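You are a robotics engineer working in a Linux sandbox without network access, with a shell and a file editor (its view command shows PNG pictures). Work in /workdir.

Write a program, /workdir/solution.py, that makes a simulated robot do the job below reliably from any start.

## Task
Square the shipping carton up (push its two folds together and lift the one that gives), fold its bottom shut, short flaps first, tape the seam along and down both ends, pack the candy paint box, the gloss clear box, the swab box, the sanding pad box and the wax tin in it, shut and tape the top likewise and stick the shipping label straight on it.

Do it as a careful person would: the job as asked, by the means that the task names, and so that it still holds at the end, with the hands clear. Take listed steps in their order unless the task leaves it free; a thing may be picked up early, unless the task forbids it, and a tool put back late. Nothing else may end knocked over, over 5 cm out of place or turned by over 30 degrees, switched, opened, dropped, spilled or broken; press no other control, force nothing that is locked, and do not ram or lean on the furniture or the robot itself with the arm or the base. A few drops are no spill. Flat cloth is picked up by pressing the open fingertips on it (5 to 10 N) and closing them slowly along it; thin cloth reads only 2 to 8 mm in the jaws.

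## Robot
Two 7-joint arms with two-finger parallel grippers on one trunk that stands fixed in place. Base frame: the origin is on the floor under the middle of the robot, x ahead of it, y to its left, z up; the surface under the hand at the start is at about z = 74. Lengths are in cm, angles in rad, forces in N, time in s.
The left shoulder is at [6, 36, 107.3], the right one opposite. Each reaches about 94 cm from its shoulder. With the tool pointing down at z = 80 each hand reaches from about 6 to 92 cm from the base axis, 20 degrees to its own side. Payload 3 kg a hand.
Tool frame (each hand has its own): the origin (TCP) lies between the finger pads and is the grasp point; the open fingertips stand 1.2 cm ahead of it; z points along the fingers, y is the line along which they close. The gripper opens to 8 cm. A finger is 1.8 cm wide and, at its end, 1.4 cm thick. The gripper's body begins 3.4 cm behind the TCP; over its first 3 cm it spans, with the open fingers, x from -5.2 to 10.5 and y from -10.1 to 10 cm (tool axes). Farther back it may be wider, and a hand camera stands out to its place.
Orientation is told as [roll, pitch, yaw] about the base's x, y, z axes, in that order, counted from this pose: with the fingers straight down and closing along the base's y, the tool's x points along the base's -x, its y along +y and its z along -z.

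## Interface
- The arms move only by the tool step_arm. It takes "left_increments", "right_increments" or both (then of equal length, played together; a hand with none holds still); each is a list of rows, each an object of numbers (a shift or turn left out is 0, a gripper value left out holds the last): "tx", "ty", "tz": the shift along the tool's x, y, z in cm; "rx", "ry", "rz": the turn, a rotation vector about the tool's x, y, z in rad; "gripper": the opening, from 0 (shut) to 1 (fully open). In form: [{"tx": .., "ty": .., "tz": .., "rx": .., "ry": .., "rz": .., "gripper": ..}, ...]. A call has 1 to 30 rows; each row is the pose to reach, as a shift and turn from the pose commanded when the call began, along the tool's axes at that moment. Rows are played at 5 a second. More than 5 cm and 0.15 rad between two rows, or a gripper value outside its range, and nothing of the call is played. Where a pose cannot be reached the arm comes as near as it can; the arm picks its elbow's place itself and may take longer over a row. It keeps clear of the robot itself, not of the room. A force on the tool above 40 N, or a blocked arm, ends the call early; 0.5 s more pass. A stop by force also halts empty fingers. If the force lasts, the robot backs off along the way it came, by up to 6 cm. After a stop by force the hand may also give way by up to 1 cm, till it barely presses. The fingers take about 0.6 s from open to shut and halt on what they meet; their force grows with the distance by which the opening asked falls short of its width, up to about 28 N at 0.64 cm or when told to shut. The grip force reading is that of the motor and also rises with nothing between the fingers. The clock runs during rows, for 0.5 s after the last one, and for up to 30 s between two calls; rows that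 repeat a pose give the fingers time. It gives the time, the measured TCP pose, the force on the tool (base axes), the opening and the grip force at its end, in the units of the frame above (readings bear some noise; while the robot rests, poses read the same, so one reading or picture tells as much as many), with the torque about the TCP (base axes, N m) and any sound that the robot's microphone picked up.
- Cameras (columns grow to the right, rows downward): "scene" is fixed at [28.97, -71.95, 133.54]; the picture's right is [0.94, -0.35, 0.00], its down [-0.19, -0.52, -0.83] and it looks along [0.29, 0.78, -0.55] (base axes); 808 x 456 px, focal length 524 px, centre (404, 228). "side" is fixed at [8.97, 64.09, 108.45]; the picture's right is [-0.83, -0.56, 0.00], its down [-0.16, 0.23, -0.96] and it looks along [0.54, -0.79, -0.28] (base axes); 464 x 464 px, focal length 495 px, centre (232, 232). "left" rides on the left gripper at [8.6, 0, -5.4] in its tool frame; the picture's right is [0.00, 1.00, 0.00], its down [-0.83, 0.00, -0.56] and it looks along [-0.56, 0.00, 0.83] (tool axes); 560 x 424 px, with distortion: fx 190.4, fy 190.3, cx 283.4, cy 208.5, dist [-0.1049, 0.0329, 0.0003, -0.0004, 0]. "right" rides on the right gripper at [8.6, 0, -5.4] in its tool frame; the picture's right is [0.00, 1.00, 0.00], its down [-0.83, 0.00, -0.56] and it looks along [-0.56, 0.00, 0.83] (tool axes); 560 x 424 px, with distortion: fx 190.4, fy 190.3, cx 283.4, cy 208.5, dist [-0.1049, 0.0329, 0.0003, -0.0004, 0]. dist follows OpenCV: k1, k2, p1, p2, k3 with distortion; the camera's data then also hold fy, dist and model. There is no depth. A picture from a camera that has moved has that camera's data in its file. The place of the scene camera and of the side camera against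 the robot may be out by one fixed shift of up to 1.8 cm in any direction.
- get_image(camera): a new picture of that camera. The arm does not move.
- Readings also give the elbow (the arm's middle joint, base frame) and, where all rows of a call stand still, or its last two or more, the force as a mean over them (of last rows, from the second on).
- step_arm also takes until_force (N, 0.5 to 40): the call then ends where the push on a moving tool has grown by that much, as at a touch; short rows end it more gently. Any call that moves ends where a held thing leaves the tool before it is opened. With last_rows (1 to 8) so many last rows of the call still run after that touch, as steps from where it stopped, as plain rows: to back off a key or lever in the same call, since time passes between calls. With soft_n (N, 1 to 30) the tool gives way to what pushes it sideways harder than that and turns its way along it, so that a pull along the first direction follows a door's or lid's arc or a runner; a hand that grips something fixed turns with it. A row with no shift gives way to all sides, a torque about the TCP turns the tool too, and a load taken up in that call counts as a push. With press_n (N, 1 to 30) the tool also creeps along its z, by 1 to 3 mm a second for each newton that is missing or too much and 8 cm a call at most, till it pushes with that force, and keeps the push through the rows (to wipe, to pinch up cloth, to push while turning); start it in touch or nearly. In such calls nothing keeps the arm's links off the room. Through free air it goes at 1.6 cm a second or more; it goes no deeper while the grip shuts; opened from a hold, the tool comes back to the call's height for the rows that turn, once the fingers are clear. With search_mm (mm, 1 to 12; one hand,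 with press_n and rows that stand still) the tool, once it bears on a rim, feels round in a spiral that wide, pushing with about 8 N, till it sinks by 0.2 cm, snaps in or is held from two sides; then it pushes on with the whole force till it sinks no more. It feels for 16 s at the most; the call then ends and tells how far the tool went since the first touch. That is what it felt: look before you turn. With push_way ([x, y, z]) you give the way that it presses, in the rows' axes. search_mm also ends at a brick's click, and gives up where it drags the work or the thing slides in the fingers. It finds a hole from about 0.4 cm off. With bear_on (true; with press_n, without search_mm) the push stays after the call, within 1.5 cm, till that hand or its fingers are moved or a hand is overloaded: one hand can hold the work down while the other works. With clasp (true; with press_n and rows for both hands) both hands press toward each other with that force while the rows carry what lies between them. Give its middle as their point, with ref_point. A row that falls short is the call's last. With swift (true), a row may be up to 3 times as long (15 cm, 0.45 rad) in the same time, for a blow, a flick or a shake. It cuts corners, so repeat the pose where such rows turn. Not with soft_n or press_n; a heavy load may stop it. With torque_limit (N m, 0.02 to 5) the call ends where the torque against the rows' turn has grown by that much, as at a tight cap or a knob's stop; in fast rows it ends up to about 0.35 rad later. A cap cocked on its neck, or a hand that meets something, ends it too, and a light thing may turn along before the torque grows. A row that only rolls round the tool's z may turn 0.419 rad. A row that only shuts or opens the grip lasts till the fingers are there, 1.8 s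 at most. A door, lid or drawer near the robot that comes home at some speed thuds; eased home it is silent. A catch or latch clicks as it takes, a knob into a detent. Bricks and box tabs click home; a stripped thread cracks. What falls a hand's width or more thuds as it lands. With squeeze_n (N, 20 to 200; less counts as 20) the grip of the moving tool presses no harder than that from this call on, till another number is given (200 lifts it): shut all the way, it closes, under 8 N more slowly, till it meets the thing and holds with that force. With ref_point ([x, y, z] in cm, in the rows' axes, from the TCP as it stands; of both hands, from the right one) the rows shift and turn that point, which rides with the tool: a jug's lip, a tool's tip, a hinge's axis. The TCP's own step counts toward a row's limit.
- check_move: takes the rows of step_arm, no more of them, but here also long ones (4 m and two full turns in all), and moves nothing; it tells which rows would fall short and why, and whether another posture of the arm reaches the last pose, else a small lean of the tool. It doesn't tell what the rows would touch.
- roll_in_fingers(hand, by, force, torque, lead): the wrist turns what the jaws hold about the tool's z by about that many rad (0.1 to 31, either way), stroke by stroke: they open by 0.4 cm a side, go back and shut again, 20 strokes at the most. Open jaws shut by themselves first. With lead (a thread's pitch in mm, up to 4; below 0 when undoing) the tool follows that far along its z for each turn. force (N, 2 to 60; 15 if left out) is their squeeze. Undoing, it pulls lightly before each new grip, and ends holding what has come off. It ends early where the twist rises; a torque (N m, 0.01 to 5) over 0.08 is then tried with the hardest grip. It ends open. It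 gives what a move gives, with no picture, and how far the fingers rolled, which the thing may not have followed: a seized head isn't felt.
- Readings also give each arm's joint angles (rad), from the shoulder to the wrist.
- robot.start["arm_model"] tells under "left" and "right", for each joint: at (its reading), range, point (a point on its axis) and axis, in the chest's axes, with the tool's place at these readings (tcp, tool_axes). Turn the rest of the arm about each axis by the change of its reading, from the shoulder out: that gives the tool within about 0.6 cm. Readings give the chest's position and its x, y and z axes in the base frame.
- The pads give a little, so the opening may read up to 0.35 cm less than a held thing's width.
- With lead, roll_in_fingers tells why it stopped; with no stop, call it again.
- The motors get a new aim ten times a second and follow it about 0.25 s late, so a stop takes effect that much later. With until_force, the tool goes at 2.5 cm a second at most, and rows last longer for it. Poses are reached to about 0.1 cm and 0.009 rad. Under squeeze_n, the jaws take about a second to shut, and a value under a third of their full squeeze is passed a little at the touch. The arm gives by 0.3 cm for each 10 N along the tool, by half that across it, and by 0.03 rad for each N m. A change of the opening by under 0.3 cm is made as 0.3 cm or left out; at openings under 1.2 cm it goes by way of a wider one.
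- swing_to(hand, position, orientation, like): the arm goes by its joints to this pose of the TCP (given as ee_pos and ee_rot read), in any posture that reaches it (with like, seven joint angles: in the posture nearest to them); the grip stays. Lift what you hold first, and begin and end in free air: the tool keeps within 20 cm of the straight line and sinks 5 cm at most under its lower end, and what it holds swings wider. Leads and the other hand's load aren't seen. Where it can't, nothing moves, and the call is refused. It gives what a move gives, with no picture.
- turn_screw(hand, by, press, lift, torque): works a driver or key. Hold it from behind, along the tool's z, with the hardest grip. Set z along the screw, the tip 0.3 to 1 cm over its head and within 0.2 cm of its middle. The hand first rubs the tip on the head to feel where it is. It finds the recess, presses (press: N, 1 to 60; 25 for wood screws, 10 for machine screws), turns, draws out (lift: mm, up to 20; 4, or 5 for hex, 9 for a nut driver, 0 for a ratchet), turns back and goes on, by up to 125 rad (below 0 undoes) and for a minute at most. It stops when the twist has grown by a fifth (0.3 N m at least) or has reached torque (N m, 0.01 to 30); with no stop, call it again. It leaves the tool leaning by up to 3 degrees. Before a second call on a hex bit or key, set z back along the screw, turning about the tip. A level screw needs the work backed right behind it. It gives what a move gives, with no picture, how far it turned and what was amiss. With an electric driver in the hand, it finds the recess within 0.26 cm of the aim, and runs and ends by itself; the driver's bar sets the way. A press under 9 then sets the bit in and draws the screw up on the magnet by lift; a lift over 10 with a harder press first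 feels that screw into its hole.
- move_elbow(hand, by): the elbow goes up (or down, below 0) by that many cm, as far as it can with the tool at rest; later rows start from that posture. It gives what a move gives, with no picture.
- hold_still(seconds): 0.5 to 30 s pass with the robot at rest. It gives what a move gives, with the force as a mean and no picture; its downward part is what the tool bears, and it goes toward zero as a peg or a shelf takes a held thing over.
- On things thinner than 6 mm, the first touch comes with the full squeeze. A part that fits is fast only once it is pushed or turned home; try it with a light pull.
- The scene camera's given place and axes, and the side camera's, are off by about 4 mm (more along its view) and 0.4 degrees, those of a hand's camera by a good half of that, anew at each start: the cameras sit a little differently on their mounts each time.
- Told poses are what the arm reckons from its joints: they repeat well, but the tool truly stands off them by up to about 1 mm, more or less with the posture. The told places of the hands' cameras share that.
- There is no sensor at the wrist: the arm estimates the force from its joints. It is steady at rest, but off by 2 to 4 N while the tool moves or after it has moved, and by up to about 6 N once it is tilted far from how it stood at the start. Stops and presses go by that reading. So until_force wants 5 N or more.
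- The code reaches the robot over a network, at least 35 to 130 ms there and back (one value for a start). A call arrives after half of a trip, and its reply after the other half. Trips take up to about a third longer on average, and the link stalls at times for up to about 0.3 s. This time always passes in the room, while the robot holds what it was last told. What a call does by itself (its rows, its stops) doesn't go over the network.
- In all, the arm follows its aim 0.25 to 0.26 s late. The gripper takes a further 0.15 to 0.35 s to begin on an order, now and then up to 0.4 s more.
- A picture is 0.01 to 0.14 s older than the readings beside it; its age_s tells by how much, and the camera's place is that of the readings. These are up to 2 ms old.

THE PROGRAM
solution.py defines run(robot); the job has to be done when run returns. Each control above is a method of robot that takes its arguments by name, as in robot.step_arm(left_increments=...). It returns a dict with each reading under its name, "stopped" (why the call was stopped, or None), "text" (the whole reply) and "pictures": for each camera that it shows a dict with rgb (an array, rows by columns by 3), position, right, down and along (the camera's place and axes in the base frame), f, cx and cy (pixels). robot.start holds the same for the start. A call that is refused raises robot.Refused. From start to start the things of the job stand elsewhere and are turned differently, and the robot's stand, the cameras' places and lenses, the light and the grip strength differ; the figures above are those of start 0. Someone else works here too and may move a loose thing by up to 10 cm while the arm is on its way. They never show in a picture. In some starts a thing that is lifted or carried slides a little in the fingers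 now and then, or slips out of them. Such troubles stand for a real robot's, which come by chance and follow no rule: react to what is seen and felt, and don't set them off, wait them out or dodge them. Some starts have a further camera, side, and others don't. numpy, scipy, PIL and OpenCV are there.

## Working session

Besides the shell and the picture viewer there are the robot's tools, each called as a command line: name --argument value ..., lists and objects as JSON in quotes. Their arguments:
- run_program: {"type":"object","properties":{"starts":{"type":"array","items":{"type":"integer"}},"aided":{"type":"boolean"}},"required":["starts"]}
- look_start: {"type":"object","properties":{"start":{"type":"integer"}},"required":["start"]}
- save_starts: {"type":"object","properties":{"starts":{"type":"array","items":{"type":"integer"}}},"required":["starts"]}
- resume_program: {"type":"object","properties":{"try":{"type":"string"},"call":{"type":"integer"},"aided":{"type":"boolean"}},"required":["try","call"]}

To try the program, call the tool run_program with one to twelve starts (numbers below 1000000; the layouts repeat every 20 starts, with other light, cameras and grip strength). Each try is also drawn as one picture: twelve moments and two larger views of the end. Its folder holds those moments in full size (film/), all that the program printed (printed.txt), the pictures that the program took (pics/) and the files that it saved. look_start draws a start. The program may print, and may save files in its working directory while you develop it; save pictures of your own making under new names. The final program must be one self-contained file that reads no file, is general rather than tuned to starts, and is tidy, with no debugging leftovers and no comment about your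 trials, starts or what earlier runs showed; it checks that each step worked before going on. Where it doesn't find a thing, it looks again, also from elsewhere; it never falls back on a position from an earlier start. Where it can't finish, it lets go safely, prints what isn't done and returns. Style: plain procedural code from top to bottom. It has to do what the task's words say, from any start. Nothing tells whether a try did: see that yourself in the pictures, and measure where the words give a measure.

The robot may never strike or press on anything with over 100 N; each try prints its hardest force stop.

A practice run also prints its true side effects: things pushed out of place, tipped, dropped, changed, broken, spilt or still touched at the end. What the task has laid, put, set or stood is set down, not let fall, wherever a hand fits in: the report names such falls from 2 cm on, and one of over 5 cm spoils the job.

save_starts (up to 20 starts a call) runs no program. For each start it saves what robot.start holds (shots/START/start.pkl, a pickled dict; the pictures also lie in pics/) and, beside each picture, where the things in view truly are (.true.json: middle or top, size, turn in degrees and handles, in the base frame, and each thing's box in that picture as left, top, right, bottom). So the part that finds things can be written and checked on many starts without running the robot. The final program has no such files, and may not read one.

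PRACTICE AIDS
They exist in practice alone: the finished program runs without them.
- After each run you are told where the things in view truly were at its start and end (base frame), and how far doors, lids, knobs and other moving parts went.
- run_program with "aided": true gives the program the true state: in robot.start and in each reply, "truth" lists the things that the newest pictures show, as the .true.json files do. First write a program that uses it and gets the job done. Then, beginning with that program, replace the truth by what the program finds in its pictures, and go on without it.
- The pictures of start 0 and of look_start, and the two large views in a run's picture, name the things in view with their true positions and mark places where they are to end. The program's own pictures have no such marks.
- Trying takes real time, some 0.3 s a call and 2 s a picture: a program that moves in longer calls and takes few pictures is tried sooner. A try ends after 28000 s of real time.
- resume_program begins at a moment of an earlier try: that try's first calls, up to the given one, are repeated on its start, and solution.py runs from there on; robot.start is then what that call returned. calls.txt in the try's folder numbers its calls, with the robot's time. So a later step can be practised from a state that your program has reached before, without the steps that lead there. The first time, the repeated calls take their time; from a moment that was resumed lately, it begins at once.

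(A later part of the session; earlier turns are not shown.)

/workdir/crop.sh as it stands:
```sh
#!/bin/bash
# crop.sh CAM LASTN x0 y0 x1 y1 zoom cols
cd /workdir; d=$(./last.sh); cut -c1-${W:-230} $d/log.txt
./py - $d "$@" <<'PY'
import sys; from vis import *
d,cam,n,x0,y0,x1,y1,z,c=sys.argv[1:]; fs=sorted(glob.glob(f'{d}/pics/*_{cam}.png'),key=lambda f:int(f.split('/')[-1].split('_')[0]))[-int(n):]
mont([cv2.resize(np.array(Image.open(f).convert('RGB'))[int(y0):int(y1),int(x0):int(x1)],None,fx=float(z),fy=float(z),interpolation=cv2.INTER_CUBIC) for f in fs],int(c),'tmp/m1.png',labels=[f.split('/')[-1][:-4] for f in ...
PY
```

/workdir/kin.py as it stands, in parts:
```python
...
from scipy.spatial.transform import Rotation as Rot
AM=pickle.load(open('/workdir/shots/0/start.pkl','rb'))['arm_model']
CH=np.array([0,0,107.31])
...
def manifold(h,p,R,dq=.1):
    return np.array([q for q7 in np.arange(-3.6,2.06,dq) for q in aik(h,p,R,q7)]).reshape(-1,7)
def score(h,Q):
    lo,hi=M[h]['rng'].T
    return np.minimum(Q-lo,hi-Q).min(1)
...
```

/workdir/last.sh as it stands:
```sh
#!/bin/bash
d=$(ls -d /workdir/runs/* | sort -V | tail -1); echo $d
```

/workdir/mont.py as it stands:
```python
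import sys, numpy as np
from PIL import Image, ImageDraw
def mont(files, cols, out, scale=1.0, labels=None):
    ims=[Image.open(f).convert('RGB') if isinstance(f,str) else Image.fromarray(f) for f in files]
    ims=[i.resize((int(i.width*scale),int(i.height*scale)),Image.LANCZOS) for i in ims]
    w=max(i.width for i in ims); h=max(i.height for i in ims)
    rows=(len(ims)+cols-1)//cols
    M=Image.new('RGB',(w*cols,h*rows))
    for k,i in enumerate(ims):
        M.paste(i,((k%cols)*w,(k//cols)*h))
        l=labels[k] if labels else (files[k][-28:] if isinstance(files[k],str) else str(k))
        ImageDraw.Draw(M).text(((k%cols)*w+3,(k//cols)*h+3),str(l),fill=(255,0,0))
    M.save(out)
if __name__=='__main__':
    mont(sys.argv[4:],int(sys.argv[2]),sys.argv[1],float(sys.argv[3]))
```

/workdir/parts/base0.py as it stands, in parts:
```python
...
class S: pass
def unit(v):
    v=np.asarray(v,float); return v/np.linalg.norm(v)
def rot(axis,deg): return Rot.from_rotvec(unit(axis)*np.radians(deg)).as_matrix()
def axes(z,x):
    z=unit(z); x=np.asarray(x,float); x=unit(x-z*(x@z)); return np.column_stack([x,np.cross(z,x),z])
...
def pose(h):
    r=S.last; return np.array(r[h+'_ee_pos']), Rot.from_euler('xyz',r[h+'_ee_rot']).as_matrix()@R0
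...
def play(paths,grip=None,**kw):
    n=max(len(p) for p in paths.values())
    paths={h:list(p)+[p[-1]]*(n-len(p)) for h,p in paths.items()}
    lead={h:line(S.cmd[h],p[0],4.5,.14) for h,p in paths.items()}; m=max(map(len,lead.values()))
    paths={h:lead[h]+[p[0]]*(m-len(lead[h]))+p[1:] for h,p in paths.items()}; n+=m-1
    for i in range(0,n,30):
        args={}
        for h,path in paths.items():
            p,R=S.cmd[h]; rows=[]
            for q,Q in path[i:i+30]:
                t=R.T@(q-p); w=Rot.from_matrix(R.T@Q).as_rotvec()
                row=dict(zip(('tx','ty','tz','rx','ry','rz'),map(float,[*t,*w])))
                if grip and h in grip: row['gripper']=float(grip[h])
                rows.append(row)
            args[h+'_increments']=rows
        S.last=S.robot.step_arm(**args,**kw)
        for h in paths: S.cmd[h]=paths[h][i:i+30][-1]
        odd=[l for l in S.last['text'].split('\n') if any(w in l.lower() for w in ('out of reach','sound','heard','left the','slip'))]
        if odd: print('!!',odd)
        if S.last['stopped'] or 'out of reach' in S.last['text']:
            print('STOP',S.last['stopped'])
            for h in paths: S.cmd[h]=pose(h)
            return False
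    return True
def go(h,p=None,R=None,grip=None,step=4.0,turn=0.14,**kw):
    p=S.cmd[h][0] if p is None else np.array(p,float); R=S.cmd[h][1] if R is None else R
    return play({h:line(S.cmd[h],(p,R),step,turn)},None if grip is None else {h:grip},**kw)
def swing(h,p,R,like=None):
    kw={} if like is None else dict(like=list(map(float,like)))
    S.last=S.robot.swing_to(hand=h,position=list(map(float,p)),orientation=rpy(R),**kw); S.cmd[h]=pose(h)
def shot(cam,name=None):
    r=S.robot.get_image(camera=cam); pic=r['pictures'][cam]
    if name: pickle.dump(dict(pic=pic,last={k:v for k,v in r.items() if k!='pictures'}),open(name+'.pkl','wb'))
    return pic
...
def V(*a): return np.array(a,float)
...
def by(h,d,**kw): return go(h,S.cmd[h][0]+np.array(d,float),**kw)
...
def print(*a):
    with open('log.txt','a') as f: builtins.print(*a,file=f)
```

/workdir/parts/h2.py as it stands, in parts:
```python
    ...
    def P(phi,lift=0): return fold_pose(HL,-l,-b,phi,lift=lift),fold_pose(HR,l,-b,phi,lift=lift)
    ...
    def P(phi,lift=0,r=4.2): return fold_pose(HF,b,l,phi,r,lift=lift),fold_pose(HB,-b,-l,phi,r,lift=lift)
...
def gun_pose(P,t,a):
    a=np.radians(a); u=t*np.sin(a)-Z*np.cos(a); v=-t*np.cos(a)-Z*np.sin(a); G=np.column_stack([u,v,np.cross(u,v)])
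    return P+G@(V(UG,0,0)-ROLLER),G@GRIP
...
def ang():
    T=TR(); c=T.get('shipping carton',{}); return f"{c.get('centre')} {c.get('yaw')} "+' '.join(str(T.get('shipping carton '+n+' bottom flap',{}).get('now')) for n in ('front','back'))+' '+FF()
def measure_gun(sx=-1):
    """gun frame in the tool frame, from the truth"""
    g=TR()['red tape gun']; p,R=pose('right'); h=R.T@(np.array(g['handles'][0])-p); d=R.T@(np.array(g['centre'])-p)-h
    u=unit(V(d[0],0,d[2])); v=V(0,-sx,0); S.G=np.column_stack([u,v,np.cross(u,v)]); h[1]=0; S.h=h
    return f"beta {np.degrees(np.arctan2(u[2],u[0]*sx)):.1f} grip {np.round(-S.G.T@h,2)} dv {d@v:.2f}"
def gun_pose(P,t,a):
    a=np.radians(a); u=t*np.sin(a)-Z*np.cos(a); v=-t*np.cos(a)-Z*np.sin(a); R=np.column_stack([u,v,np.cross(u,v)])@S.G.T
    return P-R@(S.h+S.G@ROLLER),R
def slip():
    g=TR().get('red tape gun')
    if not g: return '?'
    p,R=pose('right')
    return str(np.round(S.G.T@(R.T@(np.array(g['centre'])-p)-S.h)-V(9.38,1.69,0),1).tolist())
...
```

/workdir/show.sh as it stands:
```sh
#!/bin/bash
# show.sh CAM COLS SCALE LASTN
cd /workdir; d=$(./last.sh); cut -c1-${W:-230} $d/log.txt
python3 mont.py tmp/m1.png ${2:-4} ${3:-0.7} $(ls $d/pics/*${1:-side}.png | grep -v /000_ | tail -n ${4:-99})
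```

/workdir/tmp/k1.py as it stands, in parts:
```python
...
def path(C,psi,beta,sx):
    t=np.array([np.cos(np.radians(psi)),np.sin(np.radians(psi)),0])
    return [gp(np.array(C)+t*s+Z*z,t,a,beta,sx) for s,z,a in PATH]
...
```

resume_program --try "026_start15" --call 155 --aided true

```text
start 15: the program crashed; ended at 293 s after 2 calls; force stops 0; side effects: none; picture: runs/027_start15/film.png
truly, at the start (base frame, cm): shipping carton middle [48.1, -6.5, 74.2], turned -90.0 degrees; candy paint box middle [40.6, 25.0, 76.7], turned 0.0 degrees; shipping carton inside top [43.6, -6.5, 82.8], turned -90.0 degrees; gloss clear box middle [56.6, 25.0, 76.7], turned 0.0 degrees; swab box middle [39.1, 15.0, 75.9], turned 0.0 degrees; sanding pad box middle [50.4, 15.0, 76.3], turned 0.0 degrees; wax tin middle [60.8, 15.0, 76.1], turned -90.0 degrees; shipping label middle [69.0, -28.0, 81.5], turned -90.0 degrees; shipping carton back top flap middle [57.5, -23.5, 75.2], turned to 0.0 degrees (shut 90.0, open 0.0); shipping carton right top flap middle [57.1, -27.0, 74.5], turned to -0.0 degrees (shut 90.0, open 0.0); shipping carton back wall middle [48.1, -23.5, 75.2], turned to 178.0 degrees (shut 90.0, open 0.0); shipping carton right wall middle [48.1, -27.0, 74.5], turned to 2.0 degrees (shut 90.0, open 0.0); label feeder middle [71.6, -28.0, 77.7], turned -90.0 degrees; shipping carton back bottom flap middle [38.7, -23.5, 75.2], turned to 0.0 degrees (shut 90.0, open 0.0); red tape gun middle [50.6, -46.0, 76.9], turned 5.0 degrees; shipping carton right bottom flap middle [39.1, -27.0, 74.5], turned to -0.0 degrees (shut 90.0, open 0.0)
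truly, at the end (base frame, cm): shipping carton middle [44.7, -14.3, 87.6], turned -75.0 degrees; candy paint box middle [40.6, 25.0, 76.7], turned 0.0 degrees; shipping carton inside top [53.0, -12.0, 92.1], turned -75.0 degrees; gloss clear box middle [56.6, 25.0, 76.7], turned 0.0 degrees; swab box middle [39.1, 15.0, 75.9], turned 0.0 degrees; sanding pad box middle [50.6, 20.2, 76.3], turned -8.0 degrees; wax tin middle [60.8, 15.0, 76.1], turned -90.0 degrees; shipping label middle [69.0, -28.0, 81.5], turned -90.0 degrees; shipping carton right bottom flap middle [55.1, -19.6, 92.5], turned to 87.1 degrees (shut 90.0, open 0.0); shipping carton left bottom flap middle [51.0, -4.4, 92.5], turned to 87.1 degrees (shut 90.0, open 0.0); shipping carton right wall middle [56.2, -23.8, 87.6], turned to 89.9 degrees (shut 90.0, open 0.0); shipping carton left wall middle [49.9, -0.3, 87.6], turned to 89.9 degrees (shut 90.0, open 0.0); shipping carton front bottom flap middle [47.7, -13.5, 95.7], turned to 46.9 degrees (shut 90.0, open 0.0); shipping carton back bottom flap middle [58.4, -10.6, 95.7], turned to 47.0 degrees (shut 90.0, open 0.0); shipping carton back wall middle [61.4, -9.8, 87.6], turned to 90.1 degrees (shut 90.0, open 0.0); shipping carton right top flap middle [56.2, -23.8, 78.7], turned to -0.0 degrees (shut 90.0, open 0.0)
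truly, parts that move: shipping carton back top flap turns from 90 (shut) to 0 (open) degrees: 0 at the start, 0 to 1 on the way, 1 at the end; shipping carton right top flap turns from 90 (shut) to 0 (open) degrees: -0 at the start, -0 to -0 on the way, -0 at the end; shipping carton back wall turns from 90 (shut) to 0 (open) degrees: 178 at the start, 90 to 178 on the way, 90.1 at the end; shipping carton right wall turns from 90 (shut) to 0 (open) degrees: 2 at the start, 2 to 90 on the way, 89.9 at the end; shipping carton back bottom flap turns from 90 (shut) to 0 (open) degrees: 0 at the start, 0 to 47.7 on the way, 47 at the end; shipping carton right bottom flap turns from 90 (shut) to 0 (open) degrees: -0 at the start, -0 to 87.3 on the way, 87.1 at the end; shipping carton front bottom flap turns from 90 (shut) to 0 (open) degrees: 47.6 at the start, 46.9 to 47.6 on the way, 46.9 at the end; shipping carton left bottom flap turns from 90 (shut) to 0 (open) degrees: 87.3 at the start, 87.1 to 87.3 on the way, 87.1 at the end
Traceback (most recent call last):
  File "solution.py", line 236, in run
    be=np.radians(28); swing('right',V(43,-47,100),axes(V(np.sin(be),0,-np.cos(be)),X),[-1.69,0.85,1.0,2.56,-2.34,0.39,-1.8]); shot('right'); print(qq())
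                       ~~~~~^^^^^^^^^^^^^^^^^^^^^^^^^^^^^^^^^^^^^^^^^^^^^^^^^^^^^^^^^^^^^^^^^^^^^^^^^^^^^^^^^^^^^^^^^^^^^^^^^
  File "solution.py", line 54, in swing
    S.last=S.robot.swing_to(hand=h,position=list(map(float,p)),orientation=rpy(R),**kw); S.cmd[h]=pose(h)
           ~~~~~~~~~~~~~~~~^^^^^^^^^^^^^^^^^^^^^^^^^^^^^^^^^^^^^^^^^^^^^^^^^^^^^^^^^^^^
Refused: it found no way there; nothing moved
```

```bash
cd /workdir; W=300 ./show.sh '' 4 0.6 8
```

```text
[ 53.05 -12.05  87.6 ] [-0.25894153  0.965893    0.        ] [44.7, -14.3, 87.6] -75.0 46.9 47.0 L[-1.2, -1.0, 0.9] R[1.3, 0.2, 1.2]
```

View /workdir/tmp/m1.png

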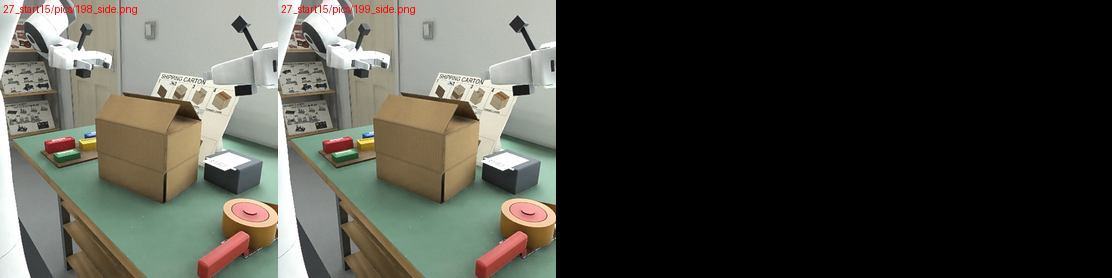

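```bash
cd /workdir; ./py - <<'E'
import pickle
am=pickle.load(open('shots/0/start.pkl','rb'))['arm_model']
open('parts/am.py','w').write('ARM0='+repr({h:{k:(v.tolist() if hasattr(v,'tolist') else v) for k,v in m.items()} for h,m in am.items()})+'\n')
import numpy as np
for i in (3,7,15):
    s=pickle.load(open(f'shots/{i}/start.pkl','rb')); print(s['chest position'],s['chest axes'],s['arm_model']['right']['point'][:2], s['arm_model']['right']['range'])
E
cat > parts/arm.py <<'E'
def forward(h,q):
    m=S.arms[h]; R=np.eye(3); t=np.zeros(3); P=[]; A=[]
    for point,axis,turn in zip(np.array(m['point']),np.array(m['axis']),np.array(q)-m['at']):
        P.append(R@point+t); A.append(R@axis); r=Rot.from_rotvec(unit(axis)*turn).as_matrix(); t=t+R@(point-r@point); R=R@r
    p=R@m['tcp']+t; J=np.vstack([np.cross(A,p-np.array(P)).T/30,np.array(A).T])
    return p+S.last['chest position'],Rot.from_matrix(R@np.array(m['tool_axes']).T).as_matrix(),J
def solve(h,q,p,R=None):
    lo,hi=np.array(S.arms[h]['range']).T; q=np.array(q,float)
    for _ in range(40):
        a,B,J=forward(h,q); e=(p-a)/30
        if R is not None: e=np.r_[e,Rot.from_matrix(R@B.T).as_rotvec()]
        J=J[:len(e)]; d=J.T@np.linalg.solve(J@J.T+2e-3*np.eye(len(e)),e)
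        q=np.clip(q+d*min(1,.3/(np.abs(d).max()+1e-9)),lo+.08,hi-.08)
        if np.abs(d).max()<1e-3: break
    return q
def travel(h,p,R,like,rise=0):
    q0=np.array(S.last[h+'_joint angles']); p0=pose(h)[0]; q1=solve(h,like,p,R); n=int(np.ceil(np.abs(q1-q0).max()/.8))
    for k in np.arange(1,n)/n:
        q=solve(h,q0+(q1-q0)*k,p0+(p-p0)*k+Z*rise*np.sin(np.pi*k)); swing(h,*forward(h,q)[:2],q)
    swing(h,p,R,q1)
_init=init
def init(robot):
    _init(robot); S.arms=robot.start.get('arm_model',ARM0)
E
sed -i 's/swing(/travel(/g' parts/t5.py
cat > mk.sh <<'E'
#!/bin/bash
cd /workdir; cat parts/base0.py parts/am.py parts/arm.py parts/sq.py parts/h2.py $(for f in "$@"; do echo parts/$f.py; done) > solution.py; python3 -m py_compile solution.py
E
chmod +x mk.sh; ./mk.sh t5
```

```text
[0.01, -0.01, 107.31] [[1.0, 0.0, 0.0], [0.0, 1.0, 0.0], [0.0, 0.0, 1.0]] [[6.0, -36.0, 0.0], [6.0, -36.0, 0.0]] [[-2.86234, 2.86234], [-1.72788, 1.72788], [-2.86234, 2.86234], [0.10472, 3.03687], [-2.86234, 2.86234], [-0.57596, 3.12414], [-3.64774, 2.07694]]
[0.02, -0.01, 107.29] [[1.0, 0.0004, 0.0], [-0.0004, 1.0, 0.0], [0.0, 0.0, 1.0]] [[6.0, -36.0, 0.0], [6.0, -36.0, 0.0]] [[-2.86234, 2.86234], [-1.72788, 1.72788], [-2.86234, 2.86234], [0.10472, 3.03687], [-2.86234, 2.86234], [-0.57596, 3.12414], [-3.64774, 2.07694]]
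[0.01, -0.01, 107.3] [[1.0, 0.0004, 0.0], [-0.0004, 1.0, 0.0], [0.0, 0.0, 1.0]] [[6.0, -36.0, 0.0], [6.0, -36.0, 0.0]] [[-2.86234, 2.86234], [-1.72788, 1.72788], [-2.86234, 2.86234], [0.10472, 3.03687], [-2.86234, 2.86234], [-0.57596, 3.12414], [-3.64774, 2.07694]]
```

resume_program --try "026_start15" --call 155 --aided true

```text
start 15: the program ran to its end; ended at 340 s after 40 calls; force stops 0; side effects: pk carton back bottom is still touched; pk carton front bottom is still touched; pk gun is still touched; picture: runs/028_start15/film.png
truly, at the start (base frame, cm): shipping carton middle [48.1, -6.5, 74.2], turned -90.0 degrees; candy paint box middle [40.6, 25.0, 76.7], turned 0.0 degrees; shipping carton inside top [43.6, -6.5, 82.8], turned -90.0 degrees; gloss clear box middle [56.6, 25.0, 76.7], turned 0.0 degrees; swab box middle [39.1, 15.0, 75.9], turned 0.0 degrees; sanding pad box middle [50.4, 15.0, 76.3], turned 0.0 degrees; wax tin middle [60.8, 15.0, 76.1], turned -90.0 degrees; shipping label middle [69.0, -28.0, 81.5], turned -90.0 degrees; shipping carton back top flap middle [57.5, -23.5, 75.2], turned to 0.0 degrees (shut 90.0, open 0.0); shipping carton right top flap middle [57.1, -27.0, 74.5], turned to -0.0 degrees (shut 90.0, open 0.0); shipping carton back wall middle [48.1, -23.5, 75.2], turned to 178.0 degrees (shut 90.0, open 0.0); shipping carton right wall middle [48.1, -27.0, 74.5], turned to 2.0 degrees (shut 90.0, open 0.0); label feeder middle [71.6, -28.0, 77.7], turned -90.0 degrees; shipping carton back bottom flap middle [38.7, -23.5, 75.2], turned to 0.0 degrees (shut 90.0, open 0.0); red tape gun middle [50.6, -46.0, 76.9], turned 5.0 degrees; shipping carton right bottom flap middle [39.1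, -27.0, 74.5], turned to -0.0 degrees (shut 90.0, open 0.0)
truly, at the end (base frame, cm): candy paint box middle [40.6, 25.0, 76.7], turned 0.0 degrees; shipping carton inside top [53.0, -12.0, 92.1], turned -75.0 degrees; gloss clear box middle [56.6, 25.0, 76.7], turned 0.0 degrees; swab box middle [39.1, 15.0, 75.9], turned 0.0 degrees; sanding pad box middle [50.6, 20.2, 76.3], turned -8.0 degrees; wax tin middle [60.8, 15.0, 76.1], turned -90.0 degrees; shipping label middle [69.0, -28.0, 81.5], turned -90.0 degrees; shipping carton left bottom flap middle [50.9, -4.4, 92.3], turned to 90.0 degrees (shut 90.0, open 0.0); shipping carton left wall middle [49.8, -0.2, 87.6], turned to 89.9 degrees (shut 90.0, open 0.0); red tape gun middle [60.1, -38.9, 94.1], turned 105.0 degrees; shipping carton back bottom flap middle [57.2, -10.9, 92.7], turned to 90.1 degrees (shut 90.0, open 0.0); shipping carton front bottom flap middle [48.8, -13.1, 92.7], turned to 90.3 degrees (shut 90.0, open 0.0); shipping carton back wall middle [61.4, -9.7, 87.7], turned to 90.1 degrees (shut 90.0, open 0.0); shipping carton left top flap middle [49.8, -0.3, 78.6], turned to -0.0 degrees (shut 90.0, open 0.0); shipping carton right bottom flap middle [55.0, -19.6, 92.4], turned to 90.0 degrees (shut 90.0, open 0.0); shipping carton back top flap middle [61.3, -9.8, 78.3], turned to 0.9 degrees (shut 90.0, open 0.0)
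truly, parts that move: shipping carton back top flap turns from 90 (shut) to 0 (open) degrees: 0 at the start, 0 to 0.9 on the way, 0.9 at the end; shipping carton right top flap turns from 90 (shut) to 0 (open) degrees: -0 at the start, -0 to -0 on the way, -0 at the end; shipping carton back wall turns from 90 (shut) to 0 (open) degrees: 178 at the start, 90.1 to 178 on the way, 90.1 at the end; shipping carton right wall turns from 90 (shut) to 0 (open) degrees: 2 at the start, 2 to 89.9 on the way, 89.9 at the end; shipping carton back bottom flap turns from 90 (shut) to 0 (open) degrees: 0 at the start, 0 to 90.1 on the way, 90.1 at the end; shipping carton right bottom flap turns from 90 (shut) to 0 (open) degrees: -0 at the start, -0 to 90 on the way, 90 at the end; shipping carton left bottom flap turns from 90 (shut) to 0 (open) degrees: 87.1 at the start, 87.1 to 90 on the way, 90 at the end; shipping carton left wall turns from 90 (shut) to 0 (open) degrees: 89.9 at the start, 89.9 to 89.9 on the way, 89.9 at the end
```

```bash
cd /workdir; W=300 ./show.sh '' 4 0.6 8
```

```text
[ 53.05 -12.05  87.6 ] [-0.25894153  0.965893    0.        ] [44.7, -14.3, 87.6] -75.0 46.9 47.0 L[-1.2, -1.0, 0.9] R[1.3, 0.2, 1.2]
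[-1.16, -0.24, 0.55, 2.53, -2.31, -0.54, -1.27]
gun [51.2, -46.5, 76.9] h [[41.9, -48.8, 76.9]] yaw 3.0 tilt 0 | tcp [46.9, -48.5, 78.0] F[2.1, -2.7, 1.0] T[0.37, 0.13, 0.34] w4.4 g0.1 [-0.63, 0.5, 0.15, 2.76, -0.35, -0.56, -3.36]
gun [51.2, -46.6, 76.9] h [[41.9, -48.8, 76.9]] yaw 3.0 tilt 0 | tcp [46.9, -48.6, 77.9] F[1.9, -1.4, 0.3] T[0.25, 0.23, 0.28] w2.19 g27.1
gun [51.3, -46.7, 82.8] h [[42.0, -48.9, 82.9]] yaw 3.0 tilt 1 | tcp [47.0, -48.6, 83.9] F[1.0, -0.9, -5.2] T[0.18, 0.23, 0.12] w2.19 g26.6 beta 28.0 grip [4.98 0.   1.05] dv 1.75
beta 35.2 grip [4.94 0.   1.04] dv 1.71 [-2.5, 0.98, 2.24, 2.63, -0.84, 0.86, -2.91]
beta 35.6 grip [4.96 0.   1.07] dv 1.71 [-1.91, 1.34, 1.68, 2.35, -0.68, 0.43, 0.16]
[0.47, -0.03, 0.2, 2.18, 0.38, 0.7, -0.89]
6 [44.7, -14.3, 87.6] -75.0 46.9 47.0 L[-1.8, -0.8, 2.2] R[1.6, -0.6, -3.7]
3 [44.6, -14.3, 87.6] -75.0 63.4 63.3 L[-1.7, -0.3, 6.4] R[1.7, -0.7, -3.7]
1 [44.6, -14.3, 87.6] -75.0 78.9 78.6 L[-1.6, -0.7, 10.4] R[1.4, -1.2, -4.2]
0.5 [44.7, -14.3, 87.6] -75.0 84.2 83.9 L[-0.5, -1.8, 10.3] R[1.5, -0.9, -4.4]
0.2 [44.7, -14.3, 87.6] -75.0 86.8 86.4 L[-0.8, -1.2, 10.8] R[1.7, -0.7, -4.4]
0 [44.6, -14.3, 87.6] -75.0 88.3 88.0 L[-0.2, -1.2, 10.8] R[1.7, -0.7, -4.5]
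-0.2 [44.6, -14.3, 87.6] -75.0 90.2 89.9 L[-0.3, -0.7, 12.4] R[1.8, -0.7, -4.5]
beta 36.0 grip [4.99 0.   1.08] dv 1.66 [-1.83, 1.4, 1.36, 2.49, -0.75, 0.16, 0.09]
-13.9 [44.6, -14.3, 87.6] -75.0 90.3 90.1 L[-0.7, -0.8, 11.9] R[1.0, 0.9, -3.8] [-0.1, 0.1, 0.1] [-0.13, 0.17, 0.36]
-13.75 [44.6, -14.3, 87.6] -75.0 90.3 90.1 L[-0.9, -0.3, 12.2] R[1.2, -0.7, -3.4] [-0.1, 0.0, 0.0] [-0.26, 0.12, 0.4]
-13.6 [44.6, -14.3, 87.6] -75.0 90.3 90.1 L[-0.9, -0.5, 12.1] R[1.6, -1.4, -3.2] [-0.1, 0.0, -0.0] [-0.34, 0.1, 0.34]
!! ['heard: rip']
-13.45 [44.6, -14.3, 87.7] -75.0 90.3 90.1 L[-1.7, 0.8, 12.4] R[1.5, -3.5, -3.8] [-0.0, 0.0, 0.1] [-0.44, -0.05, 0.31]
```

View /workdir/tmp/m1.png

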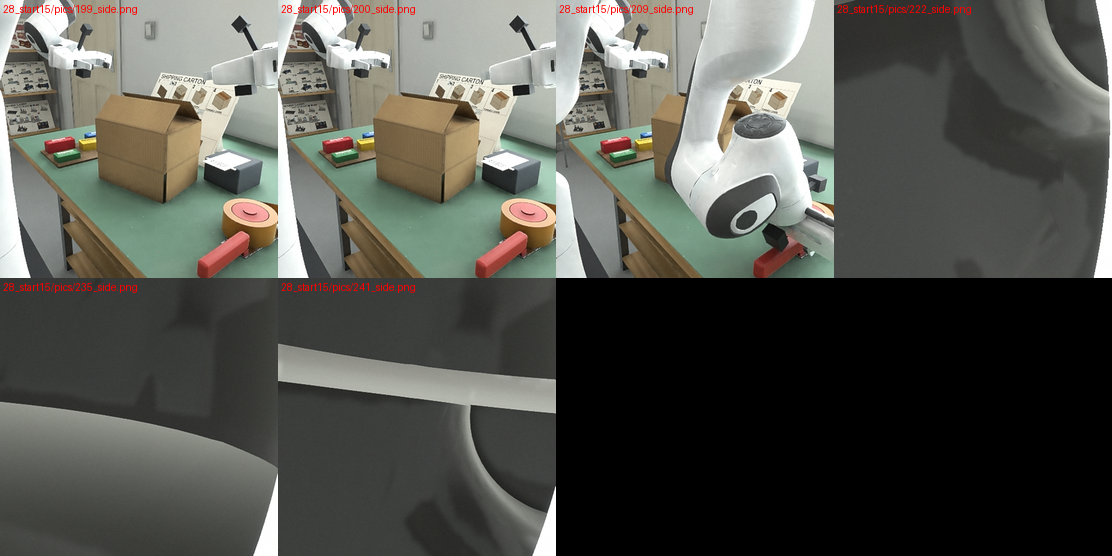

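```bash
cd /workdir; tail -2 runs/028_start15/calls.txt; cat >> parts/h2.py <<'E'
def rip(): return ' '.join(l[7:] for l in S.last['text'].split('\n') if l.startswith('heard'))
def grip_now(h,g,n=5,**kw): play({h:[S.cmd[h]]*n},{h:g},**kw)
def qq(h='right'): return str(np.round(S.last[h+'_joint angles'],2).tolist())
E
sed -i "s/('out of reach','sound','heard','left the','slip')/('out of reach','left the','slip')/" parts/base0.py
cat > parts/t6.py <<'E'
def run(robot):
    init(robot); shot('scene'); shot('right'); C=V(53.0,-12.0,92.9); l=rot(Z,15)@Y; b=np.cross(l,Z)
    print(measure_gun(1))
    def G(s,z,a): return gun_pose(C+l*s+Z*z,l,a)
    def run_(pts):
        for s,z,a in pts:
            go('right',*G(s,z,a),step=.5,turn=.05); print(s,z,a,rip(),'|',ang(),slip(),qq())
    run_([(-13.25,-3.5,52),(-13.25,-2,52),(-13.25,-.6,52),(-13.1,.2,46),(-12.7,.75,38),(-12,1.0,30),(-9,1.0,20),(-5,1.0,10),(-1,1.0,2)])
    shot('right')
    by('left',(0,0,1.5),step=.5); by('left',(0,3,8)); print('left off',ang()); go('left',V(52,45,112)); shot('scene')
    run_([(4,1.0,-12),(8,1.0,-25),(12,1.0,-40),(12.9,.8,-48),(13.5,.2,-58),(13.65,-.8,-72)])
    RL=axes(-Z-.5*b,l); tip=C+l*3+b*5
    travel('left',tip+Z*8-RL[:,2]*1.2,RL,[0.4,0.87,0.51,1.4,-0.06,1.4,-0.75],rise=10); print(qq('left'))
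    grip_now('left',.7)
    for h in (2,1,.6,.3,0,-.2):
        go('left',tip+Z*h-RL[:,2]*1.2,step=1); print(h,ang())
        if S.last['left_wrist_force'][2]>15: break
    shot('scene')
    run_([(13.5,-.8,-72),(13.35,-.8,-72),(13.2,-.8,-72),(13.2,-2.5,-72),(13.2,-4,-72),(13.2,-5.5,-72)]); shot('scene')
    run_([(13.2,-5.5,-60),(13.2,-5.5,-50),(13.3,-5.5,-45),(13.4,-5.5,-40),(13.6,-5.5,-35),(13.8,-5.5,-30),(15,-5.5,-40),(19,-5.5,-50),(25,-4,-50)]); shot('scene')
E
./mk.sh t6
```

```text
194 339.5 s step_arm
195 339.5 s get_image
```

resume_program --try "028_start15" --call 195 --aided true

```text
start 15: the program crashed; ended at 377 s after 24 calls; force stops 0; side effects: pk gun is still touched; picture: runs/029_start15/film.png
truly, at the start (base frame, cm): shipping carton middle [48.1, -6.5, 74.2], turned -90.0 degrees; candy paint box middle [40.6, 25.0, 76.7], turned 0.0 degrees; shipping carton inside top [43.6, -6.5, 82.8], turned -90.0 degrees; gloss clear box middle [56.6, 25.0, 76.7], turned 0.0 degrees; swab box middle [39.1, 15.0, 75.9], turned 0.0 degrees; sanding pad box middle [50.4, 15.0, 76.3], turned 0.0 degrees; wax tin middle [60.8, 15.0, 76.1], turned -90.0 degrees; shipping label middle [69.0, -28.0, 81.5], turned -90.0 degrees; shipping carton back top flap middle [57.5, -23.5, 75.2], turned to 0.0 degrees (shut 90.0, open 0.0); shipping carton right top flap middle [57.1, -27.0, 74.5], turned to -0.0 degrees (shut 90.0, open 0.0); shipping carton back wall middle [48.1, -23.5, 75.2], turned to 178.0 degrees (shut 90.0, open 0.0); shipping carton right wall middle [48.1, -27.0, 74.5], turned to 2.0 degrees (shut 90.0, open 0.0); label feeder middle [71.6, -28.0, 77.7], turned -90.0 degrees; shipping carton back bottom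 flap middle [38.7, -23.5, 75.2], turned to 0.0 degrees (shut 90.0, open 0.0); red tape gun middle [50.6, -46.0, 76.9], turned 5.0 degrees; shipping carton right bottom flap middle [39.1, -27.0, 74.5], turned to -0.0 degrees (shut 90.0, open 0.0)
truly, at the end (base frame, cm): candy paint box middle [40.6, 25.0, 76.7], turned 0.0 degrees; shipping carton inside top [53.3, -11.9, 92.1], turned -75.0 degrees; gloss clear box middle [56.6, 25.0, 76.7], turned 0.0 degrees; swab box middle [39.1, 15.0, 75.9], turned 0.0 degrees; sanding pad box middle [50.6, 20.2, 76.3], turned -8.0 degrees; wax tin middle [60.8, 15.0, 76.1], turned -90.0 degrees; shipping label middle [69.0, -28.0, 81.5], turned -90.0 degrees; red tape gun middle [53.5, -10.8, 108.9], turned -73.0 degrees; shipping carton front bottom flap middle [49.1, -13.0, 92.7], turned to 90.3 degrees (shut 90.0, open 0.0); shipping carton left bottom flap middle [51.2, -4.3, 92.3], turned to 90.1 degrees (shut 90.0, open 0.0); shipping carton back bottom flap middle [57.5, -10.7, 92.7], turned to 90.3 degrees (shut 90.0, open 0.0); shipping carton right bottom flap middle [55.4, -19.4, 92.3], turned to 90.2 degrees (shut 90.0, open 0.0); shipping carton left wall middle [50.1, -0.1, 87.6], turned to 89.9 degrees (shut 90.0, open 0.0); shipping carton back wall middle [61.7, -9.6, 87.6], turned to 90.1 degrees (shut 90.0, open 0.0); shipping carton right wall middle [56.5, -23.6, 87.6], turned to 89.9 degrees (shut 90.0, open 0.0); shipping carton left top flap middle [50.1, -0.1, 78.6], turned to -0.0 degrees (shut 90.0, open 0.0)
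truly, parts that move: shipping carton back top flap turns from 90 (shut) to 0 (open) degrees: 0 at the start, 0 to 1.2 on the way, 1.2 at the end; shipping carton right top flap turns from 90 (shut) to 0 (open) degrees: -0 at the start, -0 to -0 on the way, -0 at the end; shipping carton back wall turns from 90 (shut) to 0 (open) degrees: 178 at the start, 90.1 to 178 on the way, 90.1 at the end; shipping carton right wall turns from 90 (shut) to 0 (open) degrees: 2 at the start, 2 to 89.9 on the way, 89.9 at the end; shipping carton back bottom flap turns from 90 (shut) to 0 (open) degrees: 0 at the start, 0 to 90.3 on the way, 90.3 at the end; shipping carton right bottom flap turns from 90 (shut) to 0 (open) degrees: -0 at the start, -0 to 90.2 on the way, 90.2 at the end; shipping carton left bottom flap turns from 90 (shut) to 0 (open) degrees: 87.1 at the start, 87.1 to 90.1 on the way, 90.1 at the end; shipping carton left wall turns from 90 (shut) to 0 (open) degrees: 89.9 at the start, 89.9 to 89.9 on the way, 89.9 at the end
Traceback (most recent call last):
  File "solution.py", line 270, in run
    travel('left',tip+Z*8-RL[:,2]*1.2,RL,[0.4,0.87,0.51,1.4,-0.06,1.4,-0.75],rise=10); print(qq('left'))
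    ~~~~~~^^^^^^^^^^^^^^^^^^^^^^^^^^^^^^^^^^^^^^^^^^^^^^^^^^^^^^^^^^^^^^^^^^^^^^^^^^^
  File "solution.py", line 112, in travel
    swing(h,p,R,q1)
    ~~~~~^^^^^^^^^^
  File "solution.py", line 54, in swing
    S.last=S.robot.swing_to(hand=h,position=list(map(float,p)),orientation=rpy(R),**kw); S.cmd[h]=pose(h)
           ~~~~~~~~~~~~~~~~^^^^^^^^^^^^^^^^^^^^^^^^^^^^^^^^^^^^^^^^^^^^^^^^^^^^^^^^^^^^
Refused: it found no way there; nothing moved
```

```bash
cd /workdir; W=300 ./crop.sh scene 4 220 20 620 340 1.4 2
```

```text
beta 35.7 grip [4.97 0.   1.05] dv 1.73
-13.25 -3.5 52  | None None 90.3 90.2 L[-3.2, 2.3, 12.2] R[2.2, -7.7, -3.0] [-0.0, 0.1, -0.0] [-1.81, 1.35, 1.35, 2.52, -0.76, 0.1, 0.12]
-13.25 -2 52  | None None 90.3 90.2 L[-3.1, 2.8, 12.5] R[1.2, -5.2, -5.5] [-0.1, 0.1, -0.0] [-1.82, 1.33, 1.38, 2.52, -0.75, 0.11, 0.13]
-13.25 -0.6 52 rip | None None 90.3 90.2 L[-2.8, 2.4, 12.0] R[3.7, -4.8, -5.8] [-0.0, 0.1, 0.0] [-1.83, 1.33, 1.42, 2.53, -0.73, 0.13, 0.15]
-13.1 0.2 46  | None None 90.3 90.3 L[-3.2, 3.9, 11.5] R[3.4, -6.6, -2.9] [-0.1, 0.1, -0.0] [-1.84, 1.2, 1.48, 2.56, -0.75, 0.09, 0.19]
-12.7 0.75 38 rip | None None 90.3 90.2 L[-2.6, 0.5, 10.6] R[1.5, -4.7, -0.7] [0.0, 0.0, -0.1] [-1.85, 1.04, 1.57, 2.59, -0.77, 0.03, 0.26]
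-12 1.0 30  | None None 90.3 90.3 L[-2.1, 1.1, 10.3] R[0.1, -0.4, -0.6] [0.0, 0.0, -0.1] [-1.89, 0.86, 1.66, 2.63, -0.77, -0.04, 0.33]
-9 1.0 20 rip | None None 90.3 90.3 L[-1.9, 1.5, 9.5] R[1.7, -0.3, -0.1] [-0.0, 0.0, 0.0] [-2.02, 0.56, 1.92, 2.68, -0.75, -0.18, 0.46]
-5 1.0 10 rip, rip | None None 90.3 90.3 L[-2.5, 0.5, 9.8] R[0.9, -1.4, 4.2] [0.0, 0.0, 0.0] [-2.56, 0.35, 2.64, 2.72, -0.64, -0.24, 0.56]
-1 1.0 2 rip, rip | None None 90.3 90.3 L[-2.9, 0.2, 9.9] R[0.2, -1.5, 1.0] [-0.0, 0.0, 0.0] [-1.83, 0.32, 2.55, 2.49, 1.49, -0.47, -1.3]
left off None None 90.3 90.3 L[-2.1, -0.9, -1.0] R[1.9, 0.0, -0.7]
!! ['right hand out of reach, approached as far as the arm can: row 15 (row 15: joint 3, 6 at its end (1 is at the shoulder); short by 0.6 cm and 0.017 rad)']
STOP None
4 1.0 -12 rip, rip | [44.7, -14.2, 87.6] -75.0 90.3 90.3 L[-1.7, -1.6, 0.0] R[2.3, -1.5, 6.2] [-0.0, -0.0, -0.0] [-1.97, 0.12, 2.85, 2.34, 1.69, -0.58, -1.45]
!! ['right hand out of reach, approached as far as the arm can: row 2 (row 2: joint 3, 6 at its end (1 is at the shoulder); short by 0.6 cm and 0.017 rad)']
STOP None
8 1.0 -25  | [44.7, -14.2, 87.6] -75.0 90.3 90.3 L[-1.4, -1.0, -0.3] R[-0.5, -1.8, 9.0] [0.0, 0.0, -0.0] [-1.97, 0.11, 2.85, 2.33, 1.7, -0.58, -1.47]
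!! ['right hand out of reach, approached as far as the arm can: row 2 (row 2: joint 3, 6 at its end (1 is at the shoulder); short by 0.6 cm and 0.017 rad)']
STOP None
12 1.0 -40  | [44.7, -14.2, 87.6] -75.0 90.3 90.3 L[-1.4, -1.0, -0.3] R[0.8, -3.7, 12.9] [-0.1, 0.0, -0.0] [-1.96, 0.1, 2.85, 2.31, 1.71, -0.58, -1.49]
!! ['right hand out of reach, approached as far as the arm can: row 2 (row 2: joint 3, 6 at its end (1 is at the shoulder); short by 0.6 cm and 0.017 rad)']
STOP None
12.9 0.8 -48  | [44.7, -14.2, 87.6] -75.0 90.3 90.3 L[-1.3, -1.9, -0.4] R[0.3, -3.2, 16.8] [-0.1, 0.0, -0.1] [-1.96, 0.09, 2.84, 2.31, 1.71, -0.58, -1.5]
!! ['right hand out of reach, approached as far as the arm can: row 2 (row 2: joint 3, 6 at its end (1 is at the shoulder); short by 0.6 cm and 0.017 rad)']
STOP None
13.5 0.2 -58  | [44.8, -14.2, 87.6] -75.0 90.3 90.3 L[-1.4, -1.8, -0.4] R[0.8, -3.3, 20.3] [-0.0, 0.0, -0.0] [-1.95, 0.08, 2.84, 2.29, 1.73, -0.59, -1.52]
!! ['right hand out of reach, approached as far as the arm can: row 2 (row 2: joint 3, 6 at its end (1 is at the shoulder); short by 0.6 cm and 0.035 rad)']
STOP None
13.65 -0.8 -72  | [44.9, -14.1, 87.6] -75.0 90.3 90.3 L[-1.5, -1.0, -0.1] R[1.0, -2.9, 28.3] [-0.1, 0.0, 0.0] [-1.94, 0.07, 2.84, 2.29, 1.71, -0.6, -1.52]
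```

View /workdir/tmp/m1.png

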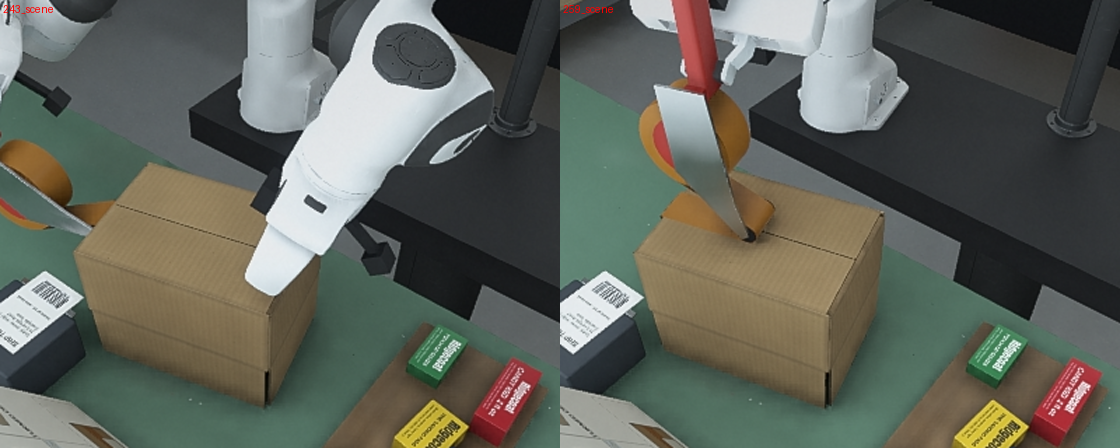

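```bash
cd /workdir; cat > tmp/k5.py <<'E'
import sys; sys.path.insert(0,'tmp'); from k1 import *
np.set_printoptions(precision=2,suppress=True,linewidth=200)
def fine(pts,C,psi,beta,ds=.5,da=2.8):
    t=np.array([np.cos(np.radians(psi)),np.sin(np.radians(psi)),0]); out=[]; idx=[]
    for A,B in zip(pts,pts[1:]):
        A,B=np.array(A,float),np.array(B,float); n=max(1,int(np.ceil(max(np.linalg.norm((B-A)[:2])/ds,abs(B[2]-A[2])/da))))
        for k in range(1,n+1):
            s,z,a=A+(B-A)*k/n; out.append(gp(np.array(C)+t*s+Z*z,t,a,beta,1,5.0))
        idx.append(len(out)-1)
    return out,idx
def dls(h,p,R,q,W=np.ones(7),null=0,it=8):
    m=M[h]; lo,hi=m['rng'].T; mid=(lo+hi)/2; q=np.array(q,float)
    for k in range(it):
        a,B,P,A=fk(h,q); e=np.r_[(p-a)/100,Rot.from_matrix(R@B.T).as_rotvec()]
        if k and np.linalg.norm(e)<1e-4: break
        J=np.vstack([np.cross(A,a-P).T/100,A.T]); Jp=(J*W).T@np.linalg.inv((J*W)@J.T+1e-6*np.eye(6)); d=Jp@e
        if k==0 and null: x=(q-mid)/(hi-mid); d+=(np.eye(7)-Jp@J)@(-null*x)
        q=np.clip(q+d*min(1,.3/np.abs(d).max()),lo,hi)
    return q,np.linalg.norm(e)
if __name__=='__main__':
    pts=[(-13.25,-3.5,52),(-13.25,-2,52),(-13.25,-.6,52),(-13.1,.2,46),(-12.7,.75,38),(-12,1.0,30),(-9,1.0,20),(-5,1.0,10),(-1,1.0,2),(4,1,-12)]
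    P,idx=fine(pts,(53,-12,92.9),105,35.7)
    for null in (0,.02,.1):
        q=np.array([-1.81,1.35,1.35,2.52,-0.76,0.1,0.12]); print(null)
        for i,(p,R) in enumerate(P):
            q,e=dls('right',p,R,q,null=null)
            if i in idx: print(q,round(e,3))
E
./py tmp/k5.py
```

```text
0
[-1.81  1.34  1.38  2.52 -0.75  0.11  0.14] 0.0
[-1.82  1.33  1.42  2.52 -0.74  0.13  0.16] 0.0
[-1.83  1.21  1.48  2.55 -0.76  0.08  0.21] 0.0
[-1.84  1.03  1.56  2.58 -0.78  0.02  0.27] 0.0
[-1.88  0.83  1.66  2.62 -0.8  -0.05  0.34] 0.0
[-2.03  0.53  1.93  2.67 -0.78 -0.18  0.48] 0.0
[-2.6   0.33  2.67  2.71 -0.68 -0.24  0.59] 0.0
[-2.86  0.45  2.86  2.91  0.46 -0.28 -0.12] 0.626
[-1.93  0.03  2.86  2.26  1.74 -0.58 -1.5 ] 0.085
0.02
[-1.81  1.34  1.38  2.52 -0.73  0.11  0.12] 0.0
[-1.82  1.32  1.42  2.53 -0.7   0.12  0.13] 0.0
[-1.83  1.19  1.48  2.56 -0.71  0.08  0.17] 0.0
[-1.84  1.01  1.57  2.59 -0.71  0.01  0.22] 0.0
[-1.88  0.82  1.68  2.63 -0.71 -0.06  0.27] 0.0
[-2.03  0.53  1.95  2.69 -0.68 -0.18  0.39] 0.0
[-2.56  0.34  2.67  2.73 -0.54 -0.24  0.47] 0.0
[-2.86  0.45  2.86  2.92  0.5  -0.28 -0.15] 0.642
[-1.93  0.03  2.86  2.26  1.74 -0.58 -1.5 ] 0.087
0.1
[-1.81  1.32  1.39  2.53 -0.66  0.1   0.07] 0.0
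[-1.82  1.29  1.43  2.54 -0.58  0.1   0.04] 0.0
[-1.83  1.15  1.51  2.58 -0.53  0.05  0.03] 0.0
[-1.85  0.98  1.61  2.62 -0.49 -0.01  0.04] 0.0
[-1.9   0.81  1.73  2.66 -0.46 -0.08  0.07] 0.0
[-2.04  0.55  2.01  2.72 -0.39 -0.18  0.14] 0.0
[-2.47  0.37  2.66  2.76 -0.16 -0.23  0.14] 0.0
[-2.58  0.39  2.86  2.76  1.17 -0.33 -0.77] 0.561
[-1.5   0.04  2.44  2.26  1.73 -0.58 -1.5 ] 0.102
```

```bash
cd /workdir; cat > tmp/k6.py <<'E'
import sys; sys.path.insert(0,'tmp'); from k5 import *
def pts(a0): return [(-13.25,-3.5,a0),(-13.25,-.6,a0),(-12,1.0,a0-12),(-1,1.0,5),(12,1,-40),(13.3,-.8,-70),(13.3,-5.5,-70),(13.3,-5.5,-35)]
def track(h,P,q):
    Q=[]; 
    for p,R in P:
        q2,e=dls(h,p,R,q)
        if e>.004: return -1,Q
        q=q2; Q.append(q)
    Q=np.array(Q); return score(h,Q).min(),Q
def f(arg):
    x,y,psi,z,a0=arg; P,idx=fine(pts(a0),(x,y,z),psi,35,1.2,4)
    M_=manifold('right',*P[0],.15); M_=M_[(score('right',M_)>.1)&(M_[:,1]>0)]
    r=[(track('right',P,q)[0],q) for q in M_]; r.sort(key=lambda x:-x[0])
    if not r or r[0][0]<0: return f'{arg} none'
    Q=track('right',P,r[0][1])[1]; lo,hi=M['right']['rng'].T; D=np.minimum(Q-lo,hi-Q)
    return f'{arg} m {r[0][0]:.2f} n {sum(x[0]>.12 for x in r)} q0 {r[0][1]} jm {D.min(0)} maxstep {np.abs(np.diff(Q,axis=0)).max():.2f}'
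if __name__=='__main__':
    A=[(x,y,psi,z,50) for psi in (90,100,110,120) for x,y in ((50,-12),(54,-12),(52,-18)) for z in (92.9,84.5)]
    with Pool(2) as p:
        for o in p.map(f,A): print(o)
E
time ./py tmp/k6.py
```

```text
(50, -12, 90, 92.9, 50) m 0.23 n 3 q0 [-2.15  1.39  1.32  2.69 -2.08  0.11  1.35] jm [0.68 0.34 0.38 0.23 0.78 0.67 0.41] maxstep 0.11
(50, -12, 90, 84.5, 50) m 0.20 n 5 q0 [-2.05  1.45  1.13  2.55 -2.54  0.05  1.65] jm [0.79 0.27 0.86 0.2  0.32 0.62 0.25] maxstep 0.25
(54, -12, 90, 92.9, 50) m 0.36 n 4 q0 [-2.    1.37  1.34  2.55 -2.16  0.1   1.5 ] jm [0.83 0.36 0.47 0.36 0.7  0.66 0.4 ] maxstep 0.13
(54, -12, 90, 84.5, 50) m 0.24 n 4 q0 [-1.93  1.49  1.16  2.45 -2.5   0.08  1.65] jm [0.92 0.24 0.98 0.33 0.36 0.65 0.28] maxstep 0.17
(52, -18, 90, 92.9, 50) m 0.19 n 2 q0 [-2.02  0.99  1.22  2.56 -1.76 -0.29  1.2 ] jm [0.66 0.69 0.19 0.31 0.95 0.2  0.5 ] maxstep 0.15
(52, -18, 90, 84.5, 50) m 0.27 n 7 q0 [-1.97  1.33  1.12  2.38 -2.45 -0.14  1.65] jm [0.81 0.4  0.46 0.28 0.41 0.42 0.27] maxstep 0.14
(50, -12, 100, 92.9, 50) m 0.13 n 1 q0 [-1.74  0.91  1.16  2.44 -1.84 -0.4   1.35] jm [0.87 0.78 0.17 0.36 0.97 0.13 0.53] maxstep 0.18
(50, -12, 100, 84.5, 50) m 0.31 n 7 q0 [-1.74  1.28  1.08  2.32 -2.27 -0.2   1.5 ] jm [1.01 0.45 0.55 0.31 0.55 0.36 0.36] maxstep 0.32
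(54, -12, 100, 92.9, 50) m 0.16 n 1 q0 [-1.62  0.96  1.14  2.29 -1.95 -0.37  1.5 ] jm [0.99 0.77 0.24 0.5  0.91 0.16 0.47] maxstep 0.10
(54, -12, 100, 84.5, 50) m 0.34 n 6 q0 [-1.61  1.28  1.08  2.21 -2.21 -0.22  1.5 ] jm [1.14 0.45 0.99 0.44 0.57 0.34 0.38] maxstep 0.21
(52, -18, 100, 92.9, 50) none
(52, -18, 100, 84.5, 50) m 0.17 n 2 q0 [-1.65  1.2   1.05  2.09 -2.47 -0.4   1.8 ] jm [1.   0.53 0.22 0.39 0.39 0.17 0.21] maxstep 0.08
(50, -12, 110, 92.9, 50) m 0.08 n 0 q0 [-1.85  1.57  1.4   2.47 -1.09  0.34  0.3 ] jm [0.98 0.16 0.08 0.43 1.08 0.64 0.61] maxstep 0.15
(50, -12, 110, 84.5, 50) m 0.09 n 0 q0 [-1.41  1.17  1.    1.99 -2.43 -0.47  1.8 ] jm [1.18 0.56 0.25 0.42 0.43 0.09 0.23] maxstep 0.09
(54, -12, 110, 92.9, 50) m 0.14 n 1 q0 [-1.73  1.58  1.42  2.35 -1.07  0.35  0.3 ] jm [1.13 0.14 0.27 0.54 1.07 0.65 0.63] maxstep 0.14
(54, -12, 110, 84.5, 50) m 0.00 n 0 q0 [-1.69  1.62  1.24  2.31 -1.07  0.25  0.15] jm [1.16 0.1  0.96 0.31 1.52 0.   1.33] maxstep 0.27
(52, -18, 110, 92.9, 50) none
(52, -18, 110, 84.5, 50) none
(50, -12, 120, 92.9, 50) none
(50, -12, 120, 84.5, 50) none
(54, -12, 120, 92.9, 50) none
(54, -12, 120, 84.5, 50) none
(52, -18, 120, 92.9, 50) none
(52, -18, 120, 84.5, 50) none
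real	0m6.151s
user	0m11.797s
sys	0m0.074s
```

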